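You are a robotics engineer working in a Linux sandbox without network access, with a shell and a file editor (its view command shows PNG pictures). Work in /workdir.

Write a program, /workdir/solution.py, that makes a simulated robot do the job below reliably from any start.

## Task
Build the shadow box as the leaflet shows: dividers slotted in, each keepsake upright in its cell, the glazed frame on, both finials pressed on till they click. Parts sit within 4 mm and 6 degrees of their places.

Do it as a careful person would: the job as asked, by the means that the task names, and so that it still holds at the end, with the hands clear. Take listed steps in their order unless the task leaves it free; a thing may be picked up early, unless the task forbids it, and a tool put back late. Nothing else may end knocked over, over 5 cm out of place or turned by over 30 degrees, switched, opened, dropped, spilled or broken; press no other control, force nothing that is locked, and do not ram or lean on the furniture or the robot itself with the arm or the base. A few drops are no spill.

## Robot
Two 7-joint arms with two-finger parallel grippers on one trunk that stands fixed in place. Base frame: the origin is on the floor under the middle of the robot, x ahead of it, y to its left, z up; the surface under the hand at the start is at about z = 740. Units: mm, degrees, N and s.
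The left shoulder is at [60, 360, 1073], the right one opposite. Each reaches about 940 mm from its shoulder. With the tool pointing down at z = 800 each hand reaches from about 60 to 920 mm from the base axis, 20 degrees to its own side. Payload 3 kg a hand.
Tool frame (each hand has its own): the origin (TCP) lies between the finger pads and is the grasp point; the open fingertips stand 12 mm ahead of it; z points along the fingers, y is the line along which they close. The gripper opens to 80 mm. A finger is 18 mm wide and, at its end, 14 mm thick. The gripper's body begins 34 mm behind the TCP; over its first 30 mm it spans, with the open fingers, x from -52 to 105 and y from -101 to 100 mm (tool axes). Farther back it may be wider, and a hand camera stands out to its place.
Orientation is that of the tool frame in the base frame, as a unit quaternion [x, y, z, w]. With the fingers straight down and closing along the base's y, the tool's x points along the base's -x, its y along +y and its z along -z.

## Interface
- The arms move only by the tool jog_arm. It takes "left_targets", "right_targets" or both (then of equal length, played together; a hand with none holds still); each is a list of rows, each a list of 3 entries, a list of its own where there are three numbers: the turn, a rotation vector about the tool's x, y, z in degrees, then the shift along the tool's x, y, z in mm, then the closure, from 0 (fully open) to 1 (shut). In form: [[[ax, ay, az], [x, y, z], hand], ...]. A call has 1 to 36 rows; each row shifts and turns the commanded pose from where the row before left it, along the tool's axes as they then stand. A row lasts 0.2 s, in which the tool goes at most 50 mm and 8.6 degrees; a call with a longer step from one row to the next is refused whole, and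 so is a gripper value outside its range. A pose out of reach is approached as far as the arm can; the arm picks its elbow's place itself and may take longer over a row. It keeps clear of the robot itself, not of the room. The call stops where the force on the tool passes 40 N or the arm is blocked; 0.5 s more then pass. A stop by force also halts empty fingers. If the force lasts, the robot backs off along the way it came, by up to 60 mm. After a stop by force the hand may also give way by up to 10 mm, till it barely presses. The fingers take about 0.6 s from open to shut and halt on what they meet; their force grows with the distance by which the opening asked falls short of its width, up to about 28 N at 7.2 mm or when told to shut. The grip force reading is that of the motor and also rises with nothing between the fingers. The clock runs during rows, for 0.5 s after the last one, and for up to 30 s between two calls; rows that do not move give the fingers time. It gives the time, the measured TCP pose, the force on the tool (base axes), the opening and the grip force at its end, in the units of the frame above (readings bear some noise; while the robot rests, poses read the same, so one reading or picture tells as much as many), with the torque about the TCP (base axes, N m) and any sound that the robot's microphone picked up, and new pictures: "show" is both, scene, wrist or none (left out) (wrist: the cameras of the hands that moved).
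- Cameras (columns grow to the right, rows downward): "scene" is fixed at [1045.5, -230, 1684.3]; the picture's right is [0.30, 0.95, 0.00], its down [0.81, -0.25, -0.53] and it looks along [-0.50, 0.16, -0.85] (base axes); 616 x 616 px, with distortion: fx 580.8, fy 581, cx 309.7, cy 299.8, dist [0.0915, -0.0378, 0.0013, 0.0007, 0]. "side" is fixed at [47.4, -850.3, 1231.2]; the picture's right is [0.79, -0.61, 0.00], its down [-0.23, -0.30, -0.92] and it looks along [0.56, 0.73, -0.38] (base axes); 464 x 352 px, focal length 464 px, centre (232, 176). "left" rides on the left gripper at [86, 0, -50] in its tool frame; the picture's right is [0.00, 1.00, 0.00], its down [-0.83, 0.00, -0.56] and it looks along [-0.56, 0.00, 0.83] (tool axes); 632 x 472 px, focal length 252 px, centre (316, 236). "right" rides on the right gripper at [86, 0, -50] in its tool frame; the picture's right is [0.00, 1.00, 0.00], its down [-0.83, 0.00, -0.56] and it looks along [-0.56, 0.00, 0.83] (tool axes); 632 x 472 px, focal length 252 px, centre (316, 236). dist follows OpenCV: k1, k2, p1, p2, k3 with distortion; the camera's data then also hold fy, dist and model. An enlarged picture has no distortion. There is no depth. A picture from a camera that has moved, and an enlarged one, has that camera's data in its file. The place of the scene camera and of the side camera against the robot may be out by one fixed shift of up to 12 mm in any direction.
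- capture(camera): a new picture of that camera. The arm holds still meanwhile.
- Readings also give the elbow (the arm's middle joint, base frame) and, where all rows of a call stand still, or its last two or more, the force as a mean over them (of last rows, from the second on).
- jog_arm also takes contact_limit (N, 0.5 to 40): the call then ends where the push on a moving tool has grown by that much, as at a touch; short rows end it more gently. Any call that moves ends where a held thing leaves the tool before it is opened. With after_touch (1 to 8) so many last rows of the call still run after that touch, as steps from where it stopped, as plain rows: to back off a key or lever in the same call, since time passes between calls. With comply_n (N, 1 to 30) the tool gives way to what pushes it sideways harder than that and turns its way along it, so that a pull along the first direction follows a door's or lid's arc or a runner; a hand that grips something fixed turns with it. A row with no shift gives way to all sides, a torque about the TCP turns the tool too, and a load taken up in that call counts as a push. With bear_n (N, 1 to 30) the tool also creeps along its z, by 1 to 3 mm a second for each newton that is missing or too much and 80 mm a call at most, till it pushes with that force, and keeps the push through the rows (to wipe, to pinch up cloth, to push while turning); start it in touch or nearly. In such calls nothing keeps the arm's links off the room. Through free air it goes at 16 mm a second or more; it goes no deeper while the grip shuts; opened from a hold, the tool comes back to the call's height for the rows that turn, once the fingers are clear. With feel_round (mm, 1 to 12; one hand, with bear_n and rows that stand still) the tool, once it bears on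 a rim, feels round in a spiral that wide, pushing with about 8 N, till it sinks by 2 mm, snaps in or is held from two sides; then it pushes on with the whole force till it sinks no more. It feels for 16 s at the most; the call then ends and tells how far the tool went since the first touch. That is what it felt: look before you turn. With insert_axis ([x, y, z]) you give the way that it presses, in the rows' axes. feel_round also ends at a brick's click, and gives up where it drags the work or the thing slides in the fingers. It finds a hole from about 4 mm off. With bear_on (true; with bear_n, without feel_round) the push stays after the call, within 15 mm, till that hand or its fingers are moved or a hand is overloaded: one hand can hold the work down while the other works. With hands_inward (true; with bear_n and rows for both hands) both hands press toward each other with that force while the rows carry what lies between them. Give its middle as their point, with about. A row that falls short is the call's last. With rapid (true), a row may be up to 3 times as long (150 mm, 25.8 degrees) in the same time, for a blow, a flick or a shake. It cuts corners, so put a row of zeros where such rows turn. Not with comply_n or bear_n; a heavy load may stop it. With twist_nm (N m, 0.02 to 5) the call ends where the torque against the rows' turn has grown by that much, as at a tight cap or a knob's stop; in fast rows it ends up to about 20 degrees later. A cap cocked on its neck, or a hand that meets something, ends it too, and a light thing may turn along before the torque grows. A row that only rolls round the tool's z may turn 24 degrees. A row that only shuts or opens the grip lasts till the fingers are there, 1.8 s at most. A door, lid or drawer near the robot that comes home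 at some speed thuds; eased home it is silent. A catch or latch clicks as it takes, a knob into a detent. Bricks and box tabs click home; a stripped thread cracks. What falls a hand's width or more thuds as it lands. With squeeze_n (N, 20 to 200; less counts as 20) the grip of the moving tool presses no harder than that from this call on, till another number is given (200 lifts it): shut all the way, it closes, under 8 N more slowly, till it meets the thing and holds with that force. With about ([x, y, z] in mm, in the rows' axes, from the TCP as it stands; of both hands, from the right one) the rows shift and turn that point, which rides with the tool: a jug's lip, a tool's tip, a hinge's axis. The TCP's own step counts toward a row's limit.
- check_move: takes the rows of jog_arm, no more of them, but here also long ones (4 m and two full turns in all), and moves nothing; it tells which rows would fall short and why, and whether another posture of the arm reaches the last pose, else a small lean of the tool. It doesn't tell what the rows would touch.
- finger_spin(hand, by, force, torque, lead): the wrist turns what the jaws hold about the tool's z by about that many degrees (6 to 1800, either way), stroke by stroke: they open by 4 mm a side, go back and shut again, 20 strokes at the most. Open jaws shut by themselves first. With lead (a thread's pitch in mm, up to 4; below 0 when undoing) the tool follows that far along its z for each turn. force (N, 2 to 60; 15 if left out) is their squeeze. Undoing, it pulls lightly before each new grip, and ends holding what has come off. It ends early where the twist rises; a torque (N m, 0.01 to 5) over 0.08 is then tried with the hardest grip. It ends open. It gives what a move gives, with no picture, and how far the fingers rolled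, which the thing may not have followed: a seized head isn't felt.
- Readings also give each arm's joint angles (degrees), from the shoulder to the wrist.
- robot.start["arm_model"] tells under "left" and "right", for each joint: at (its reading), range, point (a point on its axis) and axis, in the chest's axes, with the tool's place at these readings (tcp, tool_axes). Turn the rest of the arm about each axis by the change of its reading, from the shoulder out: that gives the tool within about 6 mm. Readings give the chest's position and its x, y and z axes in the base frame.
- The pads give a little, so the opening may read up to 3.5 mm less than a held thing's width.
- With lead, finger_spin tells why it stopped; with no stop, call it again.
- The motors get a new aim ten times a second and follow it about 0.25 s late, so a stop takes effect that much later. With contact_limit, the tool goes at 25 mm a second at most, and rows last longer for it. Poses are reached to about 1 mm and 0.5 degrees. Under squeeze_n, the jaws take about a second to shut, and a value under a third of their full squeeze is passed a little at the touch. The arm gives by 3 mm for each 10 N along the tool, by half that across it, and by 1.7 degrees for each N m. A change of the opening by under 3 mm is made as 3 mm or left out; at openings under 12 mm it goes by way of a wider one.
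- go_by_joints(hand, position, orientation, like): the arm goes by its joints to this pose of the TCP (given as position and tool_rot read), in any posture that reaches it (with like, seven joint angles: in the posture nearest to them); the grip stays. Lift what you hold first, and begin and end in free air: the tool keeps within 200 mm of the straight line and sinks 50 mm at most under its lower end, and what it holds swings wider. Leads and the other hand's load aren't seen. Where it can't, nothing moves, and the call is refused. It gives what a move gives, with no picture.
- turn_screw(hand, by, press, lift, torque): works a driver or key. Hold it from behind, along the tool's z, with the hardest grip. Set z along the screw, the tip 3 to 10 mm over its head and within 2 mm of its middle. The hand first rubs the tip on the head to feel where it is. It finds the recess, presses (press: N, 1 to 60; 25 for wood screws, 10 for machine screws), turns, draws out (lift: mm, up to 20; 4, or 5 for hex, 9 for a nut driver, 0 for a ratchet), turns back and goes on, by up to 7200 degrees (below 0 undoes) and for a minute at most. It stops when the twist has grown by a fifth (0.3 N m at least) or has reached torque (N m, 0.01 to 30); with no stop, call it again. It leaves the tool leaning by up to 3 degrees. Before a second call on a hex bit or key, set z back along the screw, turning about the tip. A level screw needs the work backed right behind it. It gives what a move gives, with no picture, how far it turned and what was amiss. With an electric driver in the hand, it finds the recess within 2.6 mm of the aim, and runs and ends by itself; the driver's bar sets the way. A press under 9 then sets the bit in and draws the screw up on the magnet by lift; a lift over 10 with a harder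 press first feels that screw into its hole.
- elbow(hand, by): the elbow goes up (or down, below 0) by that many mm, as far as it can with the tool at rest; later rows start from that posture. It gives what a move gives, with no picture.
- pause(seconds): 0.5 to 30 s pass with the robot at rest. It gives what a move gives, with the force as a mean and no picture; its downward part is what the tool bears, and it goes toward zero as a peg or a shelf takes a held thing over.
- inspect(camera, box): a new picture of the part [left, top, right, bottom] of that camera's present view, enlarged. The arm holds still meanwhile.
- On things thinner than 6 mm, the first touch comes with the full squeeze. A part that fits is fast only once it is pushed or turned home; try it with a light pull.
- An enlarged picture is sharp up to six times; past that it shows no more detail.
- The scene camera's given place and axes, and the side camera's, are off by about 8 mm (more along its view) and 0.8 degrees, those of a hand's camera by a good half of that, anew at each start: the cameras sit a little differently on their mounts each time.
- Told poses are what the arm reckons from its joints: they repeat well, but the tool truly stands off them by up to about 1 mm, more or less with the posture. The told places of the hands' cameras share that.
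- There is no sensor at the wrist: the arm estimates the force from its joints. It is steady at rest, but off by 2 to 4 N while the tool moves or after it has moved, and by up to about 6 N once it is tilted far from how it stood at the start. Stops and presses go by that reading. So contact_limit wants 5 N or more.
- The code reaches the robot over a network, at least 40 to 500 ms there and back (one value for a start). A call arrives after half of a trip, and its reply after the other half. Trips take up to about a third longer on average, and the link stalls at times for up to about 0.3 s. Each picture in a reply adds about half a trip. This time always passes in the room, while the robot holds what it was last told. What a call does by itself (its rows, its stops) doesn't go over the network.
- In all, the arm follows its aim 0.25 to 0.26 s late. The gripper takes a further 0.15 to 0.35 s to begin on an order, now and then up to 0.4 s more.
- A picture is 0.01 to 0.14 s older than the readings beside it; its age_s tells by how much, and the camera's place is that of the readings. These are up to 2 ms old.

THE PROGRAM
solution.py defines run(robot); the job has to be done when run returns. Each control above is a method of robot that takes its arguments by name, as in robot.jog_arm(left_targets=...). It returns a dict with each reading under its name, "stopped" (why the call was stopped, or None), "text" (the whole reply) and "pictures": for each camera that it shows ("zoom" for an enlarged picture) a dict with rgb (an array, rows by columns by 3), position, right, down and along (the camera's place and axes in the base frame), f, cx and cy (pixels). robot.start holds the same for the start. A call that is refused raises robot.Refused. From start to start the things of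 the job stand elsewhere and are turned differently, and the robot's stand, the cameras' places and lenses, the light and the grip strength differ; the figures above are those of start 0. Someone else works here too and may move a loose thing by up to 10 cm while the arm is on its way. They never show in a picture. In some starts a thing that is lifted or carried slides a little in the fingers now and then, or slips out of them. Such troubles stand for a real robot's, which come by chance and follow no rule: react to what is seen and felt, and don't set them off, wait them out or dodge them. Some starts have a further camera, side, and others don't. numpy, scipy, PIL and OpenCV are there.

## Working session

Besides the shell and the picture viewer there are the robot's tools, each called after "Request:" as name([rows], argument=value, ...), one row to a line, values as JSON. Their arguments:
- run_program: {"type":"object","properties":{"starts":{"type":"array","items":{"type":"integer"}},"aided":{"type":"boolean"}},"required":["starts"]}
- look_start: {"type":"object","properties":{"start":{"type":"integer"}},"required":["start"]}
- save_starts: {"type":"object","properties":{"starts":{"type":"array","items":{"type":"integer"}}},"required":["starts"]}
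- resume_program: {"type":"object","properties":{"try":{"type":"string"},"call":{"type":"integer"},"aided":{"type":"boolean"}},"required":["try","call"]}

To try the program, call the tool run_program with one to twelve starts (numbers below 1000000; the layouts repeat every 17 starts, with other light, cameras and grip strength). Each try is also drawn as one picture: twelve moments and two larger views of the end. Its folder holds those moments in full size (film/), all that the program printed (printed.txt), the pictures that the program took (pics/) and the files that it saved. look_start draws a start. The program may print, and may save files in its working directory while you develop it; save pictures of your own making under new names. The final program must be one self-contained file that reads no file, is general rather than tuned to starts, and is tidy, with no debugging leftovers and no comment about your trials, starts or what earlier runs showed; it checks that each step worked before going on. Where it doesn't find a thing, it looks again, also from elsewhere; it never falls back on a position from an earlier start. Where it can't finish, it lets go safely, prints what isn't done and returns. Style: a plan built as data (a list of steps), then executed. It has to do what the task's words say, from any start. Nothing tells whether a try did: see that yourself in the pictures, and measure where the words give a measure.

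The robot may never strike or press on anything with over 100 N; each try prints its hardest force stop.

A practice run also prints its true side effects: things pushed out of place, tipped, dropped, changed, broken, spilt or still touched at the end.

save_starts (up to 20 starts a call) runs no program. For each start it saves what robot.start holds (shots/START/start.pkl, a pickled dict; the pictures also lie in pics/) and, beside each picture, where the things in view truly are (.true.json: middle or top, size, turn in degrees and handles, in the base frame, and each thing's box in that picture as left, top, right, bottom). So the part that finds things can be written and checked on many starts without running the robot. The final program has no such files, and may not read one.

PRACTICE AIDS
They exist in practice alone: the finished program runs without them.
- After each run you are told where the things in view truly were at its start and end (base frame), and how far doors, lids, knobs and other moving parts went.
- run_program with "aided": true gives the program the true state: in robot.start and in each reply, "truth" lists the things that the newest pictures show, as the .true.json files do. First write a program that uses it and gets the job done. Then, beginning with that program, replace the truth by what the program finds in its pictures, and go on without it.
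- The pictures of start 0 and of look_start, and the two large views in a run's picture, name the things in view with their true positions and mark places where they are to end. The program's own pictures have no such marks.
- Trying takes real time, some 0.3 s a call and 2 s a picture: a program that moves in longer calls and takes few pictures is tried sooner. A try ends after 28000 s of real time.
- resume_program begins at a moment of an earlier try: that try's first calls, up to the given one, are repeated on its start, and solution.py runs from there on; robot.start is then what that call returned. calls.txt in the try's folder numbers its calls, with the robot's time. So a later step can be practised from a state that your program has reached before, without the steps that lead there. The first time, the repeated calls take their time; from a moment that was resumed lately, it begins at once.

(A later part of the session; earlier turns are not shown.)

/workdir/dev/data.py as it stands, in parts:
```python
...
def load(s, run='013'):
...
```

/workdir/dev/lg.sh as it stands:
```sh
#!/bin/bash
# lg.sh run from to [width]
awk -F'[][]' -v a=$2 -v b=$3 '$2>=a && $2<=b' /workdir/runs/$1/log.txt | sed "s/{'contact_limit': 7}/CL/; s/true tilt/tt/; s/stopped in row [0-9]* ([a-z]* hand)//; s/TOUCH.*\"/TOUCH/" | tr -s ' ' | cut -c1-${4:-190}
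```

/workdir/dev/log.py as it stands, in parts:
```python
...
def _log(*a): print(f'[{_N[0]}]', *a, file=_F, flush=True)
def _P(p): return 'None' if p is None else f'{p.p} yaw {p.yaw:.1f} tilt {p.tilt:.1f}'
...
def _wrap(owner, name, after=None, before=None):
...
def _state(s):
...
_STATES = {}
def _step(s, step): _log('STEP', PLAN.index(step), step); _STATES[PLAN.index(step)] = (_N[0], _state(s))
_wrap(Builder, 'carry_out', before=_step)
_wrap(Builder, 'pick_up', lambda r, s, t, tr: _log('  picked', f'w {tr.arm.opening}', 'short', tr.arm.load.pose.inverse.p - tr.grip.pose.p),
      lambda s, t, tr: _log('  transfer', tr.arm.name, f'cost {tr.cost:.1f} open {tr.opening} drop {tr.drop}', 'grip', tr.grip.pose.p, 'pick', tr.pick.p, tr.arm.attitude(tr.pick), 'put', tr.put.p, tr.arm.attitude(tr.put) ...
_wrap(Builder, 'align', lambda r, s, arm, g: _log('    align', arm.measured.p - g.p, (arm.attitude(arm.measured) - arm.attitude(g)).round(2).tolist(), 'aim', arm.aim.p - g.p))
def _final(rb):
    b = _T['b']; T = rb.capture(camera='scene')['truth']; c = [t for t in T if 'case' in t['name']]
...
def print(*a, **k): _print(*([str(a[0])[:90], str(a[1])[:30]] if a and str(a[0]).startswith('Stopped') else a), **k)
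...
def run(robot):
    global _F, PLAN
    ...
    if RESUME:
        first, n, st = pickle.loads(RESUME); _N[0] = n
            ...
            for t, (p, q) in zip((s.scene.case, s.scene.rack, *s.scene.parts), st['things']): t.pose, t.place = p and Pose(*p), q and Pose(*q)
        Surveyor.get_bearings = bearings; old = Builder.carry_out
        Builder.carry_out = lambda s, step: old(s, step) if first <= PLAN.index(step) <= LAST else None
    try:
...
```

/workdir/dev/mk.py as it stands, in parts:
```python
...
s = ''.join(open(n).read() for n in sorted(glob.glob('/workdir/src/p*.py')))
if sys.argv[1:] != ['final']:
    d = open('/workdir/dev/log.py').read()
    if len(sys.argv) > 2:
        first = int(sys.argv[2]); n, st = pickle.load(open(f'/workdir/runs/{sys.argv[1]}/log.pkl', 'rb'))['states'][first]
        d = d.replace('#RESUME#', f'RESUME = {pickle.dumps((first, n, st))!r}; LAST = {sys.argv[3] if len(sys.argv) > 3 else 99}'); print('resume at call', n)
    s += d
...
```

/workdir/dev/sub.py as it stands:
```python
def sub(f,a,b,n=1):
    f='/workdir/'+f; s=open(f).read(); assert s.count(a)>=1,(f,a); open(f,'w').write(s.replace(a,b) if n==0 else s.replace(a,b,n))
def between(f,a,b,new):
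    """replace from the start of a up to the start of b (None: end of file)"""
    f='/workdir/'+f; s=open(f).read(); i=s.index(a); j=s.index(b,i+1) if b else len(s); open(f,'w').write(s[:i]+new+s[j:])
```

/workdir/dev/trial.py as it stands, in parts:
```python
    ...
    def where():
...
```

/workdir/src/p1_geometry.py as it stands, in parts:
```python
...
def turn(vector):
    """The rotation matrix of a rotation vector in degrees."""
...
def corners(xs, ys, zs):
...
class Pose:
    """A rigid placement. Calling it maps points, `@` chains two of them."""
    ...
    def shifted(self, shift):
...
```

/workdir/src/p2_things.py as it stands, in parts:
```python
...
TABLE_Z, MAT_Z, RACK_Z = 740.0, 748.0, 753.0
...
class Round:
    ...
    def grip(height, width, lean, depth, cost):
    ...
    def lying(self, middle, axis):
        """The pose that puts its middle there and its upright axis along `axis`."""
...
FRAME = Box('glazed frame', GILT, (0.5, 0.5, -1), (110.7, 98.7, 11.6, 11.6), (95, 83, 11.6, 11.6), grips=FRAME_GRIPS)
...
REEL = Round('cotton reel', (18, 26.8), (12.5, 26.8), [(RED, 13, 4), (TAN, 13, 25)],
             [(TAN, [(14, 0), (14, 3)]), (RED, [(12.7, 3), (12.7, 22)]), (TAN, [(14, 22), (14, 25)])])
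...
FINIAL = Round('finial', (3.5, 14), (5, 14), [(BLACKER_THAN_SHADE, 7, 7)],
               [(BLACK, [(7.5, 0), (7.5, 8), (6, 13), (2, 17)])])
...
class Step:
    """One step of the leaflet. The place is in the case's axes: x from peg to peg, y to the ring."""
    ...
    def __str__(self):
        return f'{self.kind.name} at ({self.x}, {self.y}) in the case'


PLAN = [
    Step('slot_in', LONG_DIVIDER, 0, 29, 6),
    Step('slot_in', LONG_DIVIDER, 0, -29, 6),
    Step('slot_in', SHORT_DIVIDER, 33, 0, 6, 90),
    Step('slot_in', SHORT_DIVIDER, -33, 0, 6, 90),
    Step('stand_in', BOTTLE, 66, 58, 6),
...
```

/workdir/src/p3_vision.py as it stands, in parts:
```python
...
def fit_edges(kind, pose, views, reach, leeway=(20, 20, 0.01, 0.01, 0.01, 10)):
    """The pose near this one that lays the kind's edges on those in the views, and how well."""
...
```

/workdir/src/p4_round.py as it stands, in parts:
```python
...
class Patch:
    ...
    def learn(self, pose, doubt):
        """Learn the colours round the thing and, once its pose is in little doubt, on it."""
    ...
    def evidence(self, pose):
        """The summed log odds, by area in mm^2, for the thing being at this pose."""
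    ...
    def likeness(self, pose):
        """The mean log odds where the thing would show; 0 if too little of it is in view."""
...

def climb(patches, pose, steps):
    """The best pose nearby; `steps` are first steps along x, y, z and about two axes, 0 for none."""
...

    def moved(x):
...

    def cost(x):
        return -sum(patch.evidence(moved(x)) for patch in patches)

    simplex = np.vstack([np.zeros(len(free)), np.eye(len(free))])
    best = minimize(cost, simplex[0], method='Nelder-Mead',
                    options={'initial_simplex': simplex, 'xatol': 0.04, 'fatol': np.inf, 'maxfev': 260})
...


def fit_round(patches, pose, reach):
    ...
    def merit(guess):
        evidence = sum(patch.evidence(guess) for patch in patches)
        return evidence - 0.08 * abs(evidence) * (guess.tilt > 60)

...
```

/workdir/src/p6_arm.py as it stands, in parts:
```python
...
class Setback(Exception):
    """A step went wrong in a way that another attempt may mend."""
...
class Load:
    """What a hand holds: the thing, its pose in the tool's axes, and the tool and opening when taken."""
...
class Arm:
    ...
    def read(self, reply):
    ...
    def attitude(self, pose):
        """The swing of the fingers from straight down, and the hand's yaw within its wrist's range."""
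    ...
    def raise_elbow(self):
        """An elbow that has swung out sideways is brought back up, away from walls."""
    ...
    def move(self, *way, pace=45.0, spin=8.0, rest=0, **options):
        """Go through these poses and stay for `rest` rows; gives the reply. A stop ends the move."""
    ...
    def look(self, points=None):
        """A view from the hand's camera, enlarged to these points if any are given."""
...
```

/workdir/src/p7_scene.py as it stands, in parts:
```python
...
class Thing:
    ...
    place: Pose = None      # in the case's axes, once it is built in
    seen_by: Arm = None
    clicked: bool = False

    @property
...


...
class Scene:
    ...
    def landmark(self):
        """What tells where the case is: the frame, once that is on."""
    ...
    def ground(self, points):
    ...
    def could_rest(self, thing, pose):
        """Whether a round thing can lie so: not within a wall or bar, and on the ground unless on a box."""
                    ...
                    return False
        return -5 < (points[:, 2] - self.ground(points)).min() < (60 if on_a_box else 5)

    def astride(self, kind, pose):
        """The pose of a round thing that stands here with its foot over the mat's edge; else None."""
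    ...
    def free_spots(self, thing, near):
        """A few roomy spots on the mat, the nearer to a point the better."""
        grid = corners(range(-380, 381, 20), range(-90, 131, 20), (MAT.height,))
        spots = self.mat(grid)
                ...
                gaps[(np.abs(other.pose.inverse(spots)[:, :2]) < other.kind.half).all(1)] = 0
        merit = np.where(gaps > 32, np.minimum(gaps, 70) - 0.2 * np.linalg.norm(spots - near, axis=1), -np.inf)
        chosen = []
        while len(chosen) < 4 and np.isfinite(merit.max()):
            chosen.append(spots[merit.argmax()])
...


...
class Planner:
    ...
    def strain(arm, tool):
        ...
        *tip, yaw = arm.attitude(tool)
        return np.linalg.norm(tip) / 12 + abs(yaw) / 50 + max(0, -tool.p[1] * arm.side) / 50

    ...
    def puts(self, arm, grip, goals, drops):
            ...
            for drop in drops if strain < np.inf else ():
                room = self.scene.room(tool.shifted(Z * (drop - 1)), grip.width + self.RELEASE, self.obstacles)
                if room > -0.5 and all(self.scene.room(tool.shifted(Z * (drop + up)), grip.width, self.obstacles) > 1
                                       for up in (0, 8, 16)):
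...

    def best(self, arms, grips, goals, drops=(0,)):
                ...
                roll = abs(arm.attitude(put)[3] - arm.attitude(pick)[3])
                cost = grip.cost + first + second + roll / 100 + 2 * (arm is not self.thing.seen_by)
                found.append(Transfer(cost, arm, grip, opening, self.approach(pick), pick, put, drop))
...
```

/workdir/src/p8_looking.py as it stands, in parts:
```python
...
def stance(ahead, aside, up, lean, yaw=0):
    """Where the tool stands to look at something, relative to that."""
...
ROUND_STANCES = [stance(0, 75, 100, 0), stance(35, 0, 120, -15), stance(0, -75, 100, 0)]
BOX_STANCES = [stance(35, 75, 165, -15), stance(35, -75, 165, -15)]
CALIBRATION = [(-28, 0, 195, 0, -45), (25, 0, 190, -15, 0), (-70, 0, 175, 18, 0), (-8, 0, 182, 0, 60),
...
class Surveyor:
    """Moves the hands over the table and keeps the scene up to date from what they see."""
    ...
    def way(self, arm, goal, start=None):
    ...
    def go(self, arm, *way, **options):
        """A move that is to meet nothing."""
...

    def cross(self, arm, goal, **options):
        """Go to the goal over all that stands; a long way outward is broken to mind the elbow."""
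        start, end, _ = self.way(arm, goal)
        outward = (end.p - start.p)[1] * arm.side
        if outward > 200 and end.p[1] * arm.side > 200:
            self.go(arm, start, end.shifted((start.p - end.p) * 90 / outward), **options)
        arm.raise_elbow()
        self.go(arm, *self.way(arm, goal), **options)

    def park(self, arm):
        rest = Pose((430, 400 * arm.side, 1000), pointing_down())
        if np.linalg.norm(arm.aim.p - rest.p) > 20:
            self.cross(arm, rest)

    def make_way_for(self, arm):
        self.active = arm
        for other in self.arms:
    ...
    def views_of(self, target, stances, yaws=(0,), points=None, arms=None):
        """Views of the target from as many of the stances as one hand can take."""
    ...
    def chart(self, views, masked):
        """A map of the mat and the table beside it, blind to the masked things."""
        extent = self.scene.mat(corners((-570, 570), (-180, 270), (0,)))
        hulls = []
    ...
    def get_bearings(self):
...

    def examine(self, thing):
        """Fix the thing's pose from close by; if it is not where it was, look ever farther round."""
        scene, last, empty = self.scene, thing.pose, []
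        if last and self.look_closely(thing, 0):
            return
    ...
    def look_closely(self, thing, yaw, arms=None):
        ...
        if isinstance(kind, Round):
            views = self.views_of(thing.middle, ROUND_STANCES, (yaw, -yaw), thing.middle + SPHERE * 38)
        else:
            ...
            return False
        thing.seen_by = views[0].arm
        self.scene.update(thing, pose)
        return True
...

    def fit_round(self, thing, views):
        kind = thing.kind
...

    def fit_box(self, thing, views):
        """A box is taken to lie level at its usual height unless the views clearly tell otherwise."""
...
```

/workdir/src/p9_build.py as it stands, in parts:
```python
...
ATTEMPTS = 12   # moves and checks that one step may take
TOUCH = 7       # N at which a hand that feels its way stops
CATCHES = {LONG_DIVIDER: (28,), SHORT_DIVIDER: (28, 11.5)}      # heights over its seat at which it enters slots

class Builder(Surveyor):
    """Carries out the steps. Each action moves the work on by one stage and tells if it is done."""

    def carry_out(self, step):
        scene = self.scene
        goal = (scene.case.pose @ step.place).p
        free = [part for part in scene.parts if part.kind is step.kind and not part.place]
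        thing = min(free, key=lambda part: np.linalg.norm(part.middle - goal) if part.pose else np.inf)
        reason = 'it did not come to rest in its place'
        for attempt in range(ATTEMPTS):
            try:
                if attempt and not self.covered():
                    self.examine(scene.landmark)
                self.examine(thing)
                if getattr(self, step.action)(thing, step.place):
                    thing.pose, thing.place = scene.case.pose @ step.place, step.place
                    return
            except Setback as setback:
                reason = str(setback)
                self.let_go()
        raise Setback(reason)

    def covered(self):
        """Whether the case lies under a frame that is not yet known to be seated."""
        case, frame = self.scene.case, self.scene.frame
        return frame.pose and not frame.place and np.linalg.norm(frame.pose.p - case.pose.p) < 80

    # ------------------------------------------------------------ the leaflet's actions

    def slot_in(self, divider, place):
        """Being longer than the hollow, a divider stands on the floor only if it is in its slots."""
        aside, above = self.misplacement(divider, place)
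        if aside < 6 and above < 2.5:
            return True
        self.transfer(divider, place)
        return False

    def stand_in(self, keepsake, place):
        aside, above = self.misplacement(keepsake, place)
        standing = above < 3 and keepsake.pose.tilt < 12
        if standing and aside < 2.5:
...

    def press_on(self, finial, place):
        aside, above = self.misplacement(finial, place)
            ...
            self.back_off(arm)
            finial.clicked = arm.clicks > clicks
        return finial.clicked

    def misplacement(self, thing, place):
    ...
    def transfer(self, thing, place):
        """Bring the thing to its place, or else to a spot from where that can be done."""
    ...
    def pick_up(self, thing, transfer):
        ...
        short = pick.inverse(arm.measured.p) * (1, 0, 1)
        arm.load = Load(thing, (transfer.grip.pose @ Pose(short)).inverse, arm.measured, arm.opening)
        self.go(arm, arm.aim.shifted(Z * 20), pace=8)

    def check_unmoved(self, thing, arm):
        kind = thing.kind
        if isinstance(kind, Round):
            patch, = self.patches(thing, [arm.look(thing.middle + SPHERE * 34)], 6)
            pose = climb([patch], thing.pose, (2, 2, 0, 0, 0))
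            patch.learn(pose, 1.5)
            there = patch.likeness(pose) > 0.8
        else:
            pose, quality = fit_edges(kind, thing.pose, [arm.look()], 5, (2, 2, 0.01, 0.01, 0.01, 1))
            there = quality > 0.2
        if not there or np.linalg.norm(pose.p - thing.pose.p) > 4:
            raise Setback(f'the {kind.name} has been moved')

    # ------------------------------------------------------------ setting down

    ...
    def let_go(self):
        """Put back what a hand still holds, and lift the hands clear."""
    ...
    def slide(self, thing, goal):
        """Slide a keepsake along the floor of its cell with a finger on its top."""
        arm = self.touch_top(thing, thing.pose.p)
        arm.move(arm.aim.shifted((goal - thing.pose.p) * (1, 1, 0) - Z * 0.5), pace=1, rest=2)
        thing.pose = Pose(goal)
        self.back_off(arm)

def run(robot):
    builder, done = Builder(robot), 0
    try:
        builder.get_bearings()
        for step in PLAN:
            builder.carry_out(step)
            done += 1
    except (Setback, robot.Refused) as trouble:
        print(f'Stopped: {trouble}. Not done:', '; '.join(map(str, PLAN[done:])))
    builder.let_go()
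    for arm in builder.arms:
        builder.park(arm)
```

```bash
cd /workdir; cat > /tmp/ed.py <<'E'
import sys; sys.path.insert(0,'dev')
from sub import *
S='src/p7_scene.py'; L='src/p8_looking.py'; B='src/p9_build.py'
sub(S,"""    seen_by: Arm = None
    clicked: bool = False
""","""    home: Pose = None       # where it was first taken from
    views: tuple = ()       # in which it was last seen from close by
    clicked: bool = False
    presses: int = 0
""")
sub(S,"2 * (arm is not self.thing.seen_by)","2 * (arm is not self.thing.views[0].arm)")
sub(S,"        return -5 < (points[:, 2] - self.ground(points)).min() < (60 if on_a_box else 5)",
"""        ground = self.ground(points)
        return ground.min() - 5 < points[:, 2].min() < ground.max() + (60 if on_a_box else 5)""")
sub(S,"corners(range(-380, 381, 20), range(-90, 131, 20)","corners(range(-340, 341, 20), range(-90, 131, 20)")
sub(S,"""        merit = np.where(gaps > 32, np.minimum(gaps, 70) - 0.2 * np.linalg.norm(spots - near, axis=1), -np.inf)
        chosen = []
        while len(chosen) < 4 and""","""        roomy = gaps > np.linalg.norm(thing.kind.points[:, :2], axis=1).max() + 16
        merit = np.where(roomy, np.minimum(gaps, 70) - 0.2 * np.linalg.norm(spots - near, axis=1), -np.inf)
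        chosen = []
        while len(chosen) < 6 and""")
sub(S,"""        return np.linalg.norm(tip) / 12 + abs(yaw) / 50 + max(0, -tool.p[1] * arm.side) / 50""",
"""        wound_up = max(0, abs(yaw + 80 * arm.side) - 118)
        return np.linalg.norm(tip) / 12 + abs(yaw) / 50 + wound_up / 3 + max(0, -tool.p[1] * arm.side) / 50""")
sub(S,"""tool.shifted(Z * (drop - 1)), grip.width + self.RELEASE, self.obstacles)
                if room > -0.5 and""","""tool.shifted(Z * (drop - 2)), grip.width + self.RELEASE, self.obstacles)
                if room > -0.3 and""")
between(L,"    def cross(","    def park(",'''    def cross(self, arm, goal, **options):
        """Go to the goal over all that stands. Far out, where a wall may be, the hand doesn't turn much,
        and a long way outward is broken: either would swing the elbow out."""
        start, end, _ = self.way(arm, goal)
        out = [max(0, pose.p[1] * arm.side - 280) for pose in (start, end)]
        if max(out) > 70 and np.linalg.norm(arm.attitude(end) - arm.attitude(start)) > 55:
            self.go(arm, start, start.shifted(-Y * arm.side * out[0]), **options)
            start = end.shifted(-Y * arm.side * out[1])
            self.go(arm, start, **options)
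        outward = (end.p - start.p)[1] * arm.side
        if outward > 200 and end.p[1] * arm.side > 200:
            self.go(arm, start, end.shifted((start.p - end.p) * 90 / outward), **options)
        arm.raise_elbow()
        self.go(arm, *self.way(arm, goal), **options)

''')
sub(L,"corners((-570, 570), (-180, 270), (0,))","corners((-570, 570), (-180, 210), (0,))")
sub(L,'''    def examine(self, thing):
        """Fix the thing's pose from close by; if it is not where it was, look ever farther round."""
        scene, last, empty = self.scene, thing.pose, []
        if last and self.look_closely(thing, 0):''','''    def examine(self, thing, first_yaw=0):
        """Fix the thing's pose from close by; if it is not where it was, look ever farther round."""
        scene, last, empty = self.scene, thing.pose, []
        if last and self.look_closely(thing, first_yaw):''')
sub(L,"""            views = self.views_of(thing.middle, ROUND_STANCES, (yaw, -yaw), thing.middle + SPHERE * 38)""",
"""            stances = ROUND_STANCES + SIDE_STANCES * (kind is FINIAL and thing.middle[2] < MAT_Z + 40)
            views = self.views_of(thing.middle, stances, (yaw, -yaw), thing.middle + SPHERE * 38)""")
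sub(L,"BOX_STANCES =","SIDE_STANCES = [stance(-40, 0, 75, 12, yaw) for yaw in (-75, 75)]\nBOX_STANCES =")
sub(L,"        thing.seen_by = views[0].arm\n","        thing.views = views\n")
between(L,"    def fit_round(self","    def fit_box(",'''    def shift_of(self, thing, views):
        """How far these views show a round thing to be from its pose; infinite if they don't show it."""
        patches = self.patches(thing, views, 7)
        pose = climb(patches, thing.pose, (3, 3, 0, 0, 0))
        for patch in patches:
            patch.learn(pose, 1.5)
        pose = climb(patches, pose, (1, 1, 0, 0, 0))
        shown = max(patch.likeness(pose) for patch in patches) > 0.8
        return np.linalg.norm(pose.p - thing.pose.p) if shown else np.inf

    def fit_round(self, thing, views):
        kind = thing.kind
        patches = self.patches(thing, views, 12)
        pose = fit_round(patches, thing.pose, 12)
        if kind is FINIAL:
            pose = self.settle(kind, patches, pose)
        if kind is REEL and pose.tilt > 90:     # both its ends look alike
            pose = kind.lying(pose(kind.middle), -pose.R[:, 2])
        if np.median([patch.likeness(pose) for patch in patches]) < 1.2 or not self.scene.could_rest(thing, pose):
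            return None
        if pose.tilt < 45 and (tipped := self.scene.astride(kind, pose)):
            tipped = climb(patches, tipped, (1, 1, 0, 0, 0))
            tipped = climb(patches, self.scene.astride(kind, tipped) or tipped, (0.5, 0.5, 0, 0, 0))
            if evidence(patches, tipped) > 0.92 * evidence(patches, pose) and kind is not FINIAL:
                return tipped
        if pose.tilt < 9:
            pose = climb(patches, kind.lying(pose(kind.middle), Z), (0.5, 0.5, 0.5, 0, 0))
        return kind.lying(pose(kind.middle), pose.R[:, 2])

    def settle(self, kind, patches, pose):
        """The likeliest way to stand or lie here, for a thing so plain that its shadow misleads a free fit."""
        middle = pose(kind.middle)
        levels = [z for z in set(self.scene.ground(middle + CIRCLE * 4)) if abs(middle[2] - kind.middle[2] - z) < 7]
        guesses = [kind.lying(middle, axis) for axis in (Z, *CIRCLE[::2])]
        if levels:
            guesses = [guess.shifted(Z * (z - guess(kind.points)[:, 2].min())) for guess in guesses for z in levels]
        fits = (climb(patches, guess, (1, 1, 0 if levels else 1, 0, 0)) for guess in guesses)
        best = max(fits, key=lambda fit: evidence(patches, fit))
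        return climb(patches, best, (0.5, 0.5, 0, 8 * (best.tilt > 45), 0))

''')
sub(L," > 0.92 * evidence(patches, pose) and kind is not FINIAL:"," > (1 if kind is FINIAL else 0.92) * evidence(patches, pose):")
R='src/p4_round.py'
sub(R,"def climb(patches",'''def evidence(patches, pose):
    return sum(patch.evidence(pose) for patch in patches)


def climb(patches''')
sub(R,"""    def cost(x):
        return -sum(patch.evidence(moved(x)) for patch in patches)

""","")
sub(R,"minimize(cost, simplex[0]","minimize(lambda x: -evidence(patches, moved(x)), simplex[0]")
sub(R,"""        evidence = sum(patch.evidence(guess) for patch in patches)
        return evidence - 0.08 * abs(evidence) * (guess.tilt > 60)""","""        total = evidence(patches, guess)
        return total - 0.08 * abs(total) * (guess.tilt > 60)""")
between(B,"class Builder","    def covered(",'''class Builder(Surveyor):
    """Carries out the steps. Each action moves the work on by one stage and tells if it is done."""

    def __init__(self, robot):
        super().__init__(robot)
        self.todo, self.amendments = list(PLAN), 0

    def build(self):
        self.get_bearings()
        while self.todo:
            self.carry_out(self.todo[0])
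            done = self.todo.pop(0)
            if any(step.action == 'lay_on' for step in (done, *self.todo[:1])):
                self.amend()

    def carry_out(self, step):
        scene = self.scene
        goal = (scene.case.pose @ step.place).p
        free = [part for part in scene.parts if part.kind is step.kind and not part.place]
        thing = min(free, key=lambda part: np.linalg.norm(part.middle - goal) if part.pose else np.inf)
        reason, setbacks = 'it did not come to rest in its place', 0
        for attempt in range(ATTEMPTS):
            try:
                if attempt and not self.covered():
                    self.examine(scene.landmark)
                self.examine(thing, 40 * (setbacks % 3))
                if getattr(self, step.action)(thing, step.place):
                    if step in PLAN:
                        thing.pose, thing.place = scene.case.pose @ step.place, step.place
                    return
            except Setback as setback:
                reason, setbacks = str(setback), setbacks + 1
                self.let_go()
        raise Setback(reason)

    def amend(self):
        """Just before and after the frame goes on: add the steps that bring shifted keepsakes back."""
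        scene, frame = self.scene, self.scene.frame
        self.examine(scene.landmark)
        strays = [(step, part) for step, part in zip(PLAN, scene.parts)
                  if step.action == 'stand_in' and self.shift_of(part, scene.landmark.views) > 3]
        if not strays or self.amendments == AMENDMENTS:
            return
        self.amendments += 1
        steps = [step for step, _ in strays]
        for _, part in strays:
            part.place = None
        if frame.place:
            frame.place, home = None, scene.case.pose.inverse @ frame.home
            steps = [Step('take_off', FRAME, *home.p.round(), home.yaw), *steps, PLAN[scene.parts.index(frame)]]
        self.todo[:0] = steps

''')
sub(B,"TOUCH = 7 ","AMENDMENTS = 4  # times that keepsakes are put right again\nTOUCH = 7 ")
sub(B,"    def press_on(",'''    def take_off(self, frame, place):
        if not self.covered():
            return True
        self.transfer(frame, place)
        return False

    def press_on(''')
sub(B,"""            finial.clicked = arm.clicks > clicks
        return finial.clicked
""","""            finial.clicked, finial.presses = arm.clicks > clicks, finial.presses + 1
        if not finial.clicked and finial.presses == 3:
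            print('A finial is on its peg and pressed hard, but no click was heard.')
            return True
        return finial.clicked
""")
sub(B,"""        arm.load = Load(thing, (transfer""","""        thing.home = thing.home or thing.pose
        arm.load = Load(thing, (transfer""")
between(B,"    def check_unmoved(","    # ------------------------------------------------------------ setting down",'''    def check_unmoved(self, thing, arm):
        kind = thing.kind
        if isinstance(kind, Round):
            shift = self.shift_of(thing, [arm.look(thing.middle + SPHERE * 34)])
        else:
            pose, quality = fit_edges(kind, thing.pose, [arm.look()], 5, (2, 2, 0.01, 0.01, 0.01, 1))
            shift = np.linalg.norm(pose.p - thing.pose.p) if quality > 0.2 else np.inf
        if shift > 4:
            raise Setback(f'the {kind.name} has been moved')

''')
between(B,"def run(robot)",None,'''def run(robot):
    builder = Builder(robot)
    try:
        builder.build()
    except (Setback, robot.Refused) as trouble:
        print(f'Stopped: {trouble}. Not done:', '; '.join(map(str, builder.todo)))
    try:
        builder.let_go()
        for arm in builder.arms:
            builder.park(arm)
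    except (Setback, robot.Refused) as trouble:
        print(f'The hands are not parked: {trouble}.')
''')
sub('src/p2_things.py',"return f'{self.kind.name} at ({self.x}, {self.y}) in the case'","return f\"{self.action.replace('_', ' ')} the {self.kind.name} at ({self.x}, {self.y})\"")
D='dev/log.py'
sub(D,"def _step(s, step): _log('STEP', PLAN.index(step), step); _STATES[PLAN.index(step)] = (_N[0], _state(s))",
"""def _step(s, step):
    i = PLAN.index(step) if step in PLAN else 13; _log('STEP', i, step)
    if i in _STATES: _SUM.append(f'{_N[0]}:redo {step.kind.name[:6]}')
    _STATES.setdefault(i, (_N[0], _state(s)))
_wrap(Surveyor, 'shift_of', lambda r, s, t, v: _log('    shift_of', t.kind.name, round(r, 1)))
_wrap(Surveyor, 'settle', lambda r, s, k, ps, p: _log('    settle', len(ps), _P(r), 'up ratio', round(evidence(ps, r) / evidence(ps, climb(ps, k.lying(p(k.middle), Z), (1, 1, 1, 0, 0))), 3)))""")
sub(D,"""        Surveyor.get_bearings = bearings; old = Builder.carry_out
        Builder.carry_out = lambda s, step: old(s, step) if first <= PLAN.index(step) <= LAST else None""",
"""            s.todo = PLAN[first:LAST + 1]; s.scene.frame.home = Pose(*HOME) if HOME else None
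            if 'HOOK' in globals(): HOOK(s)
        Surveyor.get_bearings = bearings""")
sub('dev/mk.py',"; LAST = {sys.argv[3]","; HOME = pickle.loads({pickle.dumps(states.get(13, (0, st))[1]['things'][15][0])!r}); LAST = {sys.argv[3]")
sub('dev/mk.py',"n, st = pickle.load(open(f'/workdir/runs/{sys.argv[1]}/log.pkl', 'rb'))['states'][first]","states = pickle.load(open(f'/workdir/runs/{sys.argv[1]}/log.pkl', 'rb'))['states']; n, st = states[first]")
E
python /tmp/ed.py && cat > dev/hook_slide.py <<'E'

def HOOK(s):
    s.examine(s.scene.case)
    for i, (st, t) in enumerate(zip(PLAN[4:13], s.scene.parts[4:13])):
        s.examine(t); g = t.pose.p + turn(Z * 100 * i) @ X * 6.5
        try: s.slide(t, g)
        except Setback: pass
    s.amend()
E
python dev/mk.py 025_start150 13 13; cat dev/hook_slide.py >> solution.py
```

```text
resume at call 635
```

Request:
resume_program(try="025_start150", call=635, aided=true)

```text
start 150: the program ran to its end; ended at 1728 s after 325 calls; force stops 0; side effects: none; picture: runs/031_start150/film.png
truly, at the start (base frame, mm): shadow box case middle [499.0, 0.0, 774.0], turned -90.0 degrees; long teal divider middle [494.0, 270.0, 766.0], turned -90.0 degrees; short yellow divider middle [562.0, 270.0, 766.0], turned -90.0 degrees; long teal divider middle [528.0, 270.0, 766.0], turned -90.0 degrees; short yellow divider middle [596.0, 270.0, 766.0], turned -90.0 degrees; red cotton reel middle [275.0, 45.0, 757.0], turned -97.0 degrees; white watch face middle [297.0, 174.0, 753.0], turned -135.0 degrees; tiny green ink bottle middle [345.0, 394.0, 760.0], turned -46.0 degrees; orange toadstool middle [573.0, 144.0, 761.0], turned -66.0 degrees; pink cast rose middle [289.0, -57.0, 757.0],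 turned -141.0 degrees; blue thimble middle [365.0, 66.0, 759.0], turned 123.0 degrees; gold cog middle [350.0, 256.0, 754.0], turned -130.0 degrees; purple china knob middle [423.0, 236.0, 759.0], turned -9.0 degrees; small brown nest middle [361.0, 177.0, 760.0], turned 180.0 degrees; glazed gold frame middle [510.0, -275.0, 754.0], turned -90.0 degrees; black finial middle [373.0, -228.0, 756.0], turned 16.0 degrees
truly, at the end (base frame, mm): shadow box case middle [498.0, 3.0, 774.0], turned -90.0 degrees; long teal divider middle [459.0, 3.0, 767.0], turned -90.0 degrees; short yellow divider middle [489.0, -31.0, 767.0], turned 0.0 degrees; long teal divider middle [518.0, 3.0, 767.0], turned -90.0 degrees; short yellow divider middle [488.0, 36.0, 767.0], turned 0.0 degrees; red cotton reel middle [547.0, 69.0, 766.0], turned -98.0 degrees; white watch face middle [547.0, 5.0, 759.0], turned -135.0 degrees; tiny green ink bottle middle [547.0, -63.0, 766.0], turned -45.0 degrees; orange toadstool middle [488.0, 70.0, 767.0], turned -66.0 degrees; pink cast rose middle [489.0, 5.0, 763.0], turned -104.0 degrees; blue thimble middle [489.0, -61.0, 765.0], turned 159.0 degrees; gold cog middle [430.0, 71.0, 760.0], turned -130.0 degrees; purple china knob middle [430.0, 3.0, 765.0], turned -46.0 degrees; small brown nest middle [430.0, -62.0, 766.0], turned 180.0 degrees; glazed gold frame middle [488.0, 3.0, 788.0], turned -90.0 degrees; black finial middle [373.0, -228.0, 756.0], turned 16.0 degrees
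585s cpu 27s n 957 FINAL ; 647:slide; 665:slide; 681:slide; 699:slide; 717:slide; 733:slide; 748:slide; 766:slide; 782:slide; 802:slide; 820:slide; 841:slide; 862:slide; 890:slide
```

```bash
cd /workdir; dev/lg.sh 031_start150 0 9999 150 | grep -E 'STEP|SLIDE|shift_of|misplac|SETB|FINAL|Error|TOUCH' | sed 's/jog \(left\|right\) {.contact_limit.: 5}//; s/ in the case//; s/shift_of//; s/misplacement/mis/; s/stand in the//' | tr '\n' ' ' | cut -c1-7000
```

```text
[647] SLIDE ink bottle [6.5 0. 0. ] [656]  [547.3, -62.4, 791.4] F [0.1, 0.1, -1.1] w 0.0 [": TOUCH] [665] SLIDE watch face [-1.1 6.4 0. ] [672]  [545.9, 5.6, 777.5] F [-2.9, -0.5, 2.0] w 0.0 [": TOUCH] [681] SLIDE cotton reel [-6.1 -2.2 0. ] [690]  [546.2, 70.9, 791.3] F [1.4, -0.3, 0.0] w 0.0 [": TOUCH] [699] SLIDE thimble [ 3.2 -5.6 0. ] [708]  [490.0, -60.7, 788.5] F [1.3, 0.7, -1.0] w 0.0 [": TOUCH] [717] SLIDE rose [5. 4.2 0. ] [724]  [487.6, 4.2, 784.0] F [0.5, 0.2, -0.8] w 0.0 [": TOUCH] [733] SLIDE toadstool [-5. 4.2 0. ] [739]  [487.2, 70.5, 791.9] F [1.5, 0.1, 1.0] w 0.0 [": TOUCH] [748] SLIDE nest [-3.2 -5.6 0. ] [757]  [429.9, -61.8, 790.8] F [-1.4, 0.3, 0.5] w 0.0 [": TOUCH] [766] SLIDE china knob [ 6.1 -2.2 0. ] [773]  [430.0, 5.0, 789.2] F [-1.9, -2.2, 3.1] w 0.0 [": TOUCH] [782] SLIDE cog [1.1 6.4 0. ] [788]  [429.6, 69.3, 778.2] F [1.5, 1.4, 2.7] w 0.0 [": TOUCH] [795]  ink bottle 0.4 [795]  watch face 3.8 [795]  cotton reel 0.5 [795]  thimble 1.8 [795]  rose 3.9 [795]  toadstool 0.9 [795]  nest 1.3 [795]  china knob 0.8 [795]  cog 1.3 [795] STEP 5  watch face at (0, 58) [802] mis [3.9 0.6] [802] SLIDE watch face [ 1.1 -3.8 0.6] [806]  [545.9, 7.3, 777.2] F [0.7, 0.1, 0.5] w 0.0 [": TOUCH] [820] mis [3.7 0.9] [820] SLIDE watch face [ 0.3 -3.7 0.9] [827]  [547.0, 7.9, 776.9] F [1.7, 0.5, 0.7] w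 0.0 [": TOUCH] [841] mis [3.1 0.7] [841] SLIDE watch face [ 1.1 -2.9 0.7] [848]  [546.1, 6.7, 777.1] F [1.4, -0.3, 1.0] w 0.0 [": TOUCH] [862] mis [2.9 0.3] [862] SLIDE watch face [ 1.4 -2.6 0.3] [869]  [545.6, 6.0, 777.0] F [1.5, -0.1, 1.7] w 0.0 [": TOUCH] [883] mis [1.6 0.5] [883] STEP 8  rose at (0, 0) [890] mis [3.9 0.4] [890] SLIDE rose [-2.6 -2.8 0.4] [893]  [492.4, 6.8, 783.5] F [2.2, 1.1, 1.3] w 0.0 [": TOUCH] [907] mis [2.1 0.4] [912]  ink bottle 0.4 [912]  watch face 1.7 [912]  cotton reel 0.3 [912]  thimble 1.8 [912]  rose 2.2 [912]  toadstool 0.8 [912]  nest 1.3 [912]  china knob 1.0 [912]  cog 1.3 [912] STEP 13 lay on the glazed frame at (0, 0) [920] mis [278.3 34. ] [947] mis [1.1 0. ] [952]  ink bottle 1.6 [952]  watch face 1.1 [952]  cotton reel 1.5 [952]  thimble 1.5 [952]  rose 2.2 [952]  toadstool 1.0 [952]  nest 1.0 [952]  china knob 0.6 [952]  cog 1.7 [957] FINAL long divider [ 0.5 -0. -0.5] 0 [957] FINAL long divider [-0.5 0. -0.5] 0 [957] FINAL short divider [ 0.5 -1. -0.5] 0 [957] FINAL short divider [-0.5 0. -0.5] 0 [957] FINAL ink bottle [ 0.5 0. -0.5] 0 [957] FINAL watch face [ 0.5 2. -0.5] 0 [957] FINAL cotton reel [ 0.5 0. -0.5] 0 [957] FINAL thimble [0.5 2. 0. ] 0 [957] FINAL rose [0.5 2. 0.2] 0 [957] FINAL toadstool [-0.5 1. 0. ] 0 [957] FINAL nest [-0.5 1. 0. ] 0 [957] FINAL china knob [-0.5 0. -0.5] 0 [957] FINAL cog [-0.5 2. 0. ] 0 [957] FINAL glazed frame [-0.5 0. 0.2] 0 [957] FINAL finial [-115.5 -128. -47. ] 0 [957] FINAL finial [-115.5 -334. -47. ] 0 
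```

```bash
cd /workdir; cat > /tmp/ed.py <<'E'
import sys; sys.path.insert(0,'dev')
from sub import *
B='src/p9_build.py'
sub(B,"""        arm.move(arm.aim.shifted((goal - thing.pose.p) * (1, 1, 0) - Z * 0.5), pace=1, rest=2)
""","""        arm.move(arm.aim, arm.aim, arm.aim.shifted((goal - thing.pose.p) * (1, 1, 0)), pace=1, rest=2, bear_n=6)
""")
E
python /tmp/ed.py; python dev/mk.py 025_start150 13 13; cat dev/hook_slide.py >> solution.py
```

```text
resume at call 635
```

Request:
resume_program(try="025_start150", call=635, aided=true)

```text
start 150: the program ran to its end; ended at 2194 s after 599 calls; force stops 0; side effects: none; picture: runs/032_start150/film.png
truly, at the start (base frame, mm): shadow box case middle [499.0, 0.0, 774.0], turned -90.0 degrees; long teal divider middle [494.0, 270.0, 766.0], turned -90.0 degrees; short yellow divider middle [562.0, 270.0, 766.0], turned -90.0 degrees; long teal divider middle [528.0, 270.0, 766.0], turned -90.0 degrees; short yellow divider middle [596.0, 270.0, 766.0], turned -90.0 degrees; red cotton reel middle [275.0, 45.0, 757.0], turned -97.0 degrees; white watch face middle [297.0, 174.0, 753.0], turned -135.0 degrees; tiny green ink bottle middle [345.0, 394.0, 760.0], turned -46.0 degrees; orange toadstool middle [573.0, 144.0, 761.0], turned -66.0 degrees; pink cast rose middle [289.0, -57.0, 757.0], turned -141.0 degrees; blue thimble middle [365.0, 66.0, 759.0], turned 123.0 degrees; gold cog middle [350.0, 256.0, 754.0], turned -130.0 degrees; purple china knob middle [423.0, 236.0, 759.0], turned -9.0 degrees; small brown nest middle [361.0, 177.0, 760.0], turned 180.0 degrees; glazed gold frame middle [510.0, -275.0, 754.0], turned -90.0 degrees; black finial middle [373.0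, -228.0, 756.0], turned 16.0 degrees
truly, at the end (base frame, mm): shadow box case middle [497.0, 3.0, 774.0], turned -90.0 degrees; long teal divider middle [459.0, 3.0, 767.0], turned -90.0 degrees; short yellow divider middle [488.0, -30.0, 767.0], turned 0.0 degrees; long teal divider middle [517.0, 3.0, 767.0], turned -90.0 degrees; short yellow divider middle [488.0, 36.0, 767.0], turned 0.0 degrees; red cotton reel middle [545.0, 69.0, 766.0], turned -99.0 degrees; white watch face middle [546.0, 6.0, 759.0], turned -135.0 degrees; tiny green ink bottle middle [548.0, -63.0, 766.0], turned -46.0 degrees; orange toadstool middle [488.0, 70.0, 767.0], turned -66.0 degrees; pink cast rose middle [489.0, 4.0, 763.0], turned -104.0 degrees; blue thimble middle [488.0, -61.0, 765.0], turned 159.0 degrees; gold cog middle [430.0, 71.0, 760.0], turned -130.0 degrees; purple china knob middle [432.0, 3.0, 765.0], turned -46.0 degrees; small brown nest middle [430.0, -62.0, 766.0], turned 180.0 degrees; glazed gold frame middle [487.0, 3.0, 788.0], turned -90.0 degrees; black finial middle [373.0, -228.0, 756.0], turned 16.0 degrees
1164s cpu 56s n 1231 FINAL ink bo[ 2.5  0.  -0.5]t0 watch [ 0.5  3.  -0.5]t0 china [ 2.5  0.  -0.5]t0; 647:slide; 665:slide; 678:slide; 693:slide; 708:slide; 724:slide; 742:slide; LEANT; 743:stopped in row 12 (left hand): arm was b; 752:slide; 766:slide; 790:slide; 809:slide; 826:slide; 850:slide; 874:slide; 895:slide; 922:slide; 947:slide; 975:redo
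```

```bash
cd /workdir; dev/lg.sh 032_start150 0 9999 150 | grep -E 'STEP|SLIDE|shift_of|misplac|SETB|Error|bear_n' | sed 's/jog \(left\|right\) {.bear_n.: 6}//; s/ in the case//; s/shift_of//; s/misplacement/mis/; s/stand in the//; s/w 0.0.*//; s/^\[[0-9]*\]//' | tr '\n' ' ' | tr -s ' ' | cut -c1-5000
```

```text
 SLIDE ink bottle [6.5 0. 0. ] [552.2, -62.1, 791.2] F [-7.6, -1.2, 7.2] SLIDE watch face [-1.1 6.4 0. ] [545.2, 9.4, 777.4] F [1.2, -2.5, 5.7] SLIDE cotton reel [-6.1 -2.2 0. ] [540.9, 68.2, 790.9] F [3.0, 2.2, 7.1] SLIDE thimble [ 3.2 -5.6 0. ] [492.7, -63.1, 790.1] F [-4.0, 4.6, 6.8] SLIDE rose [5. 4.2 0. ] [492.3, 7.4, 783.9] F [-3.3, -3.8, 5.5] SLIDE toadstool [-5. 4.2 0. ] [484.5, 73.0, 793.4] F [3.5, -2.0, 5.7] SLIDE nest [-3.2 -5.6 0. ] SETBACK : the arm was blocked (forearm on something outside); the commanded pose is now the measured one SLIDE china knob [ 6.1 -2.2 0. ] [434.6, 3.3, 789.2] F [-4.2, 0.0, 6.2] SLIDE cog [1.1 6.4 0. ] [430.7, 76.3, 778.1] F [-0.8, -2.0, 5.5] ink bottle 4.2 watch face 5.6 cotton reel 0.6 thimble 1.9 rose 4.5 toadstool 0.9 nest 1.1 china knob 4.2 cog 3.1 STEP 4 ink bottle at (66, 58) mis [4.1 0.1] SLIDE ink bottle [-4.1 0.4 -0.1] [547.5, -62.3, 791.3] F [0.3, -1.9, 5.8] mis [3.2 0.7] SLIDE ink bottle [-3.2 0.5 -0.7] [549.1, -61.6, 791.4] F [4.0, 0.1, 6.0] mis [2.7 0.1] SLIDE ink bottle [-2.7 0.6 0.1] [548.9, -61.9, 791.4] F [2.8, -1.8, 5.6] mis [2.4 0.5] STEP 5 watch face at (0, 58) mis [5.4 0.6] SLIDE watch face [-0.1 -5.4 0.6] [546.8, 7.3, 777.3] F [0.8, 3.3, 5.3] mis [2.3 0.8] STEP 8 rose at (0, 0) mis [4.1 0.4] SLIDE rose [-2.6 -3.1 -0.4] [490.4, 6.5, 783.8] F [4.8, 3.5, 4.7] mis [3.2 0.1] SLIDE rose [-2.2 -2.3 -0.1] [489.8, 5.8, 783.7] F [3.9, 3.4, 6.3] mis [1. 0.] STEP 11 china knob at (0, -58) mis [3.6 0.1] SLIDE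 china knob [-3.6 0.1 -0.1] [432.2, 4.4, 789.3] F [1.5, -2.2, 7.3] mis [2. 0.1] STEP 12 cog at (-66, -58) mis [3.5 0.8] SLIDE cog [-0.1 -3.5 0.8] [429.9, 70.4, 778.1] F [-2.3, 4.7, 9.1] mis [2.3 0.4] ink bottle 3.1 watch face 2.6 cotton reel 0.6 thimble 1.7 rose 1.6 toadstool 0.5 nest 1.1 china knob 2.4 cog 2.5 STEP 4 ink bottle at (66, 58) mis [2.9 0.2] SLIDE ink bottle [-2.8 0.3 -0.2] [549.5, -62.4, 791.3] F [3.1, 0.4, 5.2] mis [2. 0.2] ink bottle 2.5 watch face 2.4 cotton reel 0.7 thimble 1.6 rose 1.5 toadstool 0.7 nest 1.0 china knob 2.4 cog 2.3 STEP 13 lay on the glazed frame at (0, 0) mis [279. 34.] mis [0.6 0. ] ink bottle 3.5 watch face 2.7 cotton reel 1.1 thimble 2.1 rose 2.1 toadstool 0.9 nest 1.2 china knob 3.1 cog 2.4 STEP 13 take off the glazed frame at (276.0, 20.0) STEP 4 ink bottle at (66, 58) mis [1.9 0.6] STEP 11 china knob at (0, -58) mis [1.9 0.2] ink bottle 2.5 watch face 2.5 cotton reel 0.5 thimble 1.7 rose 1.7 toadstool 0.9 nest 0.9 china knob 2.4 cog 2.1 STEP 13 lay on the glazed frame at (0, 0) mis [277.5 34. ] mis [0.8 0. ] ink bottle 3.6 watch face 2.2 cotton reel 1.6 thimble 1.8 rose 2.0 toadstool 0.9 nest 0.6 china knob 3.3 cog 1.9 STEP 13 take off the glazed frame at (277.0, 20.0) STEP 4 ink bottle at (66, 58) mis [2.2 0.1] STEP 11 china knob at (0, -58) mis [2.2 0. ] ink bottle 2.7 watch face 2.6 cotton reel 0.6 thimble 1.9 rose 1.8 toadstool 1.0 nest 1.0 china knob 2.5 cog 2.4 STEP 13 lay on the glazed frame at (0, 0) mis [276.6 34. ] mis [0.7 0. ] ink bottle 3.6 watch face 2.8 cotton reel 1.1 thimble 2.3 rose 2.6 toadstool 1.3 nest 1.1 china knob 3.4 cog 2.9 
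```

```bash
cd /workdir; dev/lg.sh 032_start150 735 748 260 | grep -v -E 'edges|round' | cut -c1-250; python - <<'E'
import pickle
L=pickle.load(open('runs/032_start150/log.pkl','rb'))
for j in L['joints']:
    if 728<=j[0]<=748 : print(j[0],j[1][:3],j[2][0],j[2][2],j[2][3],'|',j[3][0],j[3][2])
E
```

```text
[742] examined nest [430.9 -61.5 753.6] yaw 0.0 tilt 0.0 ERR [ 0.9 0.5 -0.4] tt 0 yaw 180.0
[742] SLIDE nest [-3.2 -5.6 0. ]
[743] jog left {} [430.3, 288.0, 971.1] F [1.9, 1.8, 0.2] w 80.1 ['the left forearm leant on something, up to 67 N', ': the arm was blocked (forearm on something outside); the commanded pose is now the measured one']
[743] SETBACK : the arm was blocked (forearm on something outside); the commanded pose is now the measured one
[744] elbow {'hand': 'left', 'by': 150} [66.0, 541.0, 1344.8] [38.0, 432.0, 1390.9] ['left hand out of reach, approached as far as the arm can: row 1', 'the left forearm leant on something, up to 10 N']
728 jog [487.4, 69.0, 799.2] [150.0, 145.0, 1301.0] [81.0, 33.9, -42.6, 130.1, 45.5, 32.0, 2.9] | [428.4, -400.4, 998.1] [-4.0, -370.9, 1393.0]
729 jog [488.2, 70.4, 799.7] [151.0, 144.9, 1302.0] [80.9, 33.8, -42.6, 130.1, 45.5, 31.9, 2.8] | [428.4, -400.4, 998.1] [-4.0, -370.9, 1393.0]
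730 jog [487.2, 69.9, 799.4] [150.2, 144.9, 1302.0] [81.0, 33.8, -42.6, 130.2, 45.5, 31.9, 2.8] | [428.4, -400.4, 998.1] [-4.0, -370.9, 1393.0]
731 jog [487.8, 71.2, 798.4] [151.1, 144.9, 1300.9] [80.8, 33.9, -42.5, 130.2, 45.6, 31.8, 2.6] | [428.4, -400.4, 998.1] [-4.0, -370.9, 1393.0]
732 jog [487.1, 69.8, 799.7] [151.0, 145.0, 1301.9] [81.0, 33.7, -42.6, 130.2, 45.4, 31.8, 2.9] | [428.4, -400.4, 998.1] [-4.0, -370.9, 1393.0]
733 jog [487.3, 70.0, 791.9] [154.1, 142.1, 1298.0] [79.9, 34.7, -41.3, 129.8, 46.4, 31.2, 2.3] | [428.4, -400.3, 998.1] [-4.0, -370.9, 1393.0]
734 jog [484.5, 73.0, 793.4] [153.2, 146.0, 1300.8] [80.0, 33.8, -41.2, 131.0, 46.5, 30.3, 1.8] | [428.3, -400.5, 998.1] [-4.0, -370.9, 1393.0]
735 jog [482.4, 73.9, 825.1] [139.9, 161.9, 1320.0] [84.2, 29.4, -46.4, 132.7, 40.5, 32.7, 6.1] | [428.4, -400.3, 998.1] [-4.0, -370.9, 1393.0]
737 jog [431.3, 13.6, 866.6] [101.1, 183.0, 1344.0] [98.3, 23.1, -53.2, 134.3, 32.9, 36.1, 20.0] | [428.3, -400.4, 998.1] [-4.0, -370.9, 1393.0]
739 jog [466.0, -60.9, 886.6] [146.0, 142.9, 1300.9] [82.3, 34.0, -43.4, 108.2, 37.1, 64.0, 19.6] | [428.4, -400.3, 998.0] [-3.2, -371.2, 1393.0]
741 jog [431.0, -136.6, 867.5] [97.1, 115.1, 1286.1] [95.1, 38.2, -45.3, 109.8, 37.1, 47.7, 29.6] | [428.3, -400.1, 998.2] [-3.2, -371.2, 1393.0]
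743 jog [430.3, 288.0, 971.1] [66.0, 541.0, 1344.8] [68.7, -38.9, -60.0, 154.5, -41.2, 55.4, 41.3] | [428.4, -400.6, 997.9] [-3.2, -371.2, 1393.0]
744 elb [430.6, 288.1, 971.3] [38.0, 432.0, 1390.9] [39.6, -23.9, -30.3, 156.6, -16.4, 45.6, 22.8] | [428.2, -400.2, 998.1] [-3.2, -371.2, 1393.0]
745 jog [430.1, 400.9, 999.9] [-8.0, 453.9, 1377.9] [29.2, -30.8, -36.4, 155.1, -22.2, 52.8, 11.0] | [428.3, -399.9, 998.1] [-3.2, -371.2, 1393.0]
747 jog [430.3, 400.4, 999.8] [-6.9, 454.2, 1379.1] [29.3, -30.8, -36.3, 155.1, -22.2, 52.7, 11.0] | [430.5, 79.3, 866.1] [216.0, -237.9, 1332.9]
```

```bash
cd /workdir; cat > dev/elb.py <<'E'
import pickle,glob,sys,numpy as np
for f in sorted(sum((glob.glob(f'runs/{a}*/log.pkl') for a in sys.argv[1:]),[])):
    J=pickle.load(open(f,'rb'))['joints']; out=[]
    for h,s in ((2,1),(3,-1)):
        e=np.array([j[h][2][1]*s for j in J]); i=e.argmax(); out.append(f'{e[i]:.0f}@{J[i][0]} tcp {np.round(J[i][h][0]).astype(int).tolist()} n>440: {(e>440).sum()}')
    print(f[5:-8],*out,'elbow calls',sum(j[1]=='elbow' for j in J),'leant',open(f[:-3]+'txt').read().count('leant on'))
E
python dev/elb.py 025
```

```text
025_start136 425@599 tcp [429, 399, 1001] n>440: 0 453@724 tcp [692, -416, 764] n>440: 5 elbow calls 10 leant 0
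025_start137 540@536 tcp [587, 138, 867] n>440: 15 401@40 tcp [694, -380, 947] n>440: 0 elbow calls 8 leant 0
025_start138 437@587 tcp [429, 400, 1001] n>440: 0 406@693 tcp [610, -378, 764] n>440: 0 elbow calls 4 leant 0
025_start139 409@618 tcp [430, 401, 1000] n>440: 0 451@626 tcp [706, -478, 922] n>440: 7 elbow calls 3 leant 0
025_start140 417@76 tcp [528, 220, 800] n>440: 0 416@661 tcp [419, -325, 765] n>440: 0 elbow calls 3 leant 0
025_start141 489@2791 tcp [266, 218, 905] n>440: 7 531@1946 tcp [418, -311, 977] n>440: 148 elbow calls 59 leant 2
025_start142 425@480 tcp [430, 310, 962] n>440: 0 413@648 tcp [428, -399, 1000] n>440: 0 elbow calls 9 leant 0
025_start143 534@515 tcp [586, 449, 756] n>440: 85 393@40 tcp [696, -378, 947] n>440: 0 elbow calls 15 leant 11
025_start144 421@80 tcp [678, 219, 797] n>440: 0 438@733 tcp [632, -441, 765] n>440: 0 elbow calls 9 leant 0
025_start147 415@54 tcp [646, 330, 947] n>440: 0 634@409 tcp [478, -309, 979] n>440: 45 elbow calls 10 leant 0
025_start149 452@1271 tcp [430, 398, 1000] n>440: 45 442@1328 tcp [431, -400, 1000] n>440: 8 elbow calls 29 leant 0
025_start150 445@597 tcp [362, 326, 857] n>440: 1 380@2 tcp [429, -400, 1000] n>440: 0 elbow calls 4 leant 0
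```

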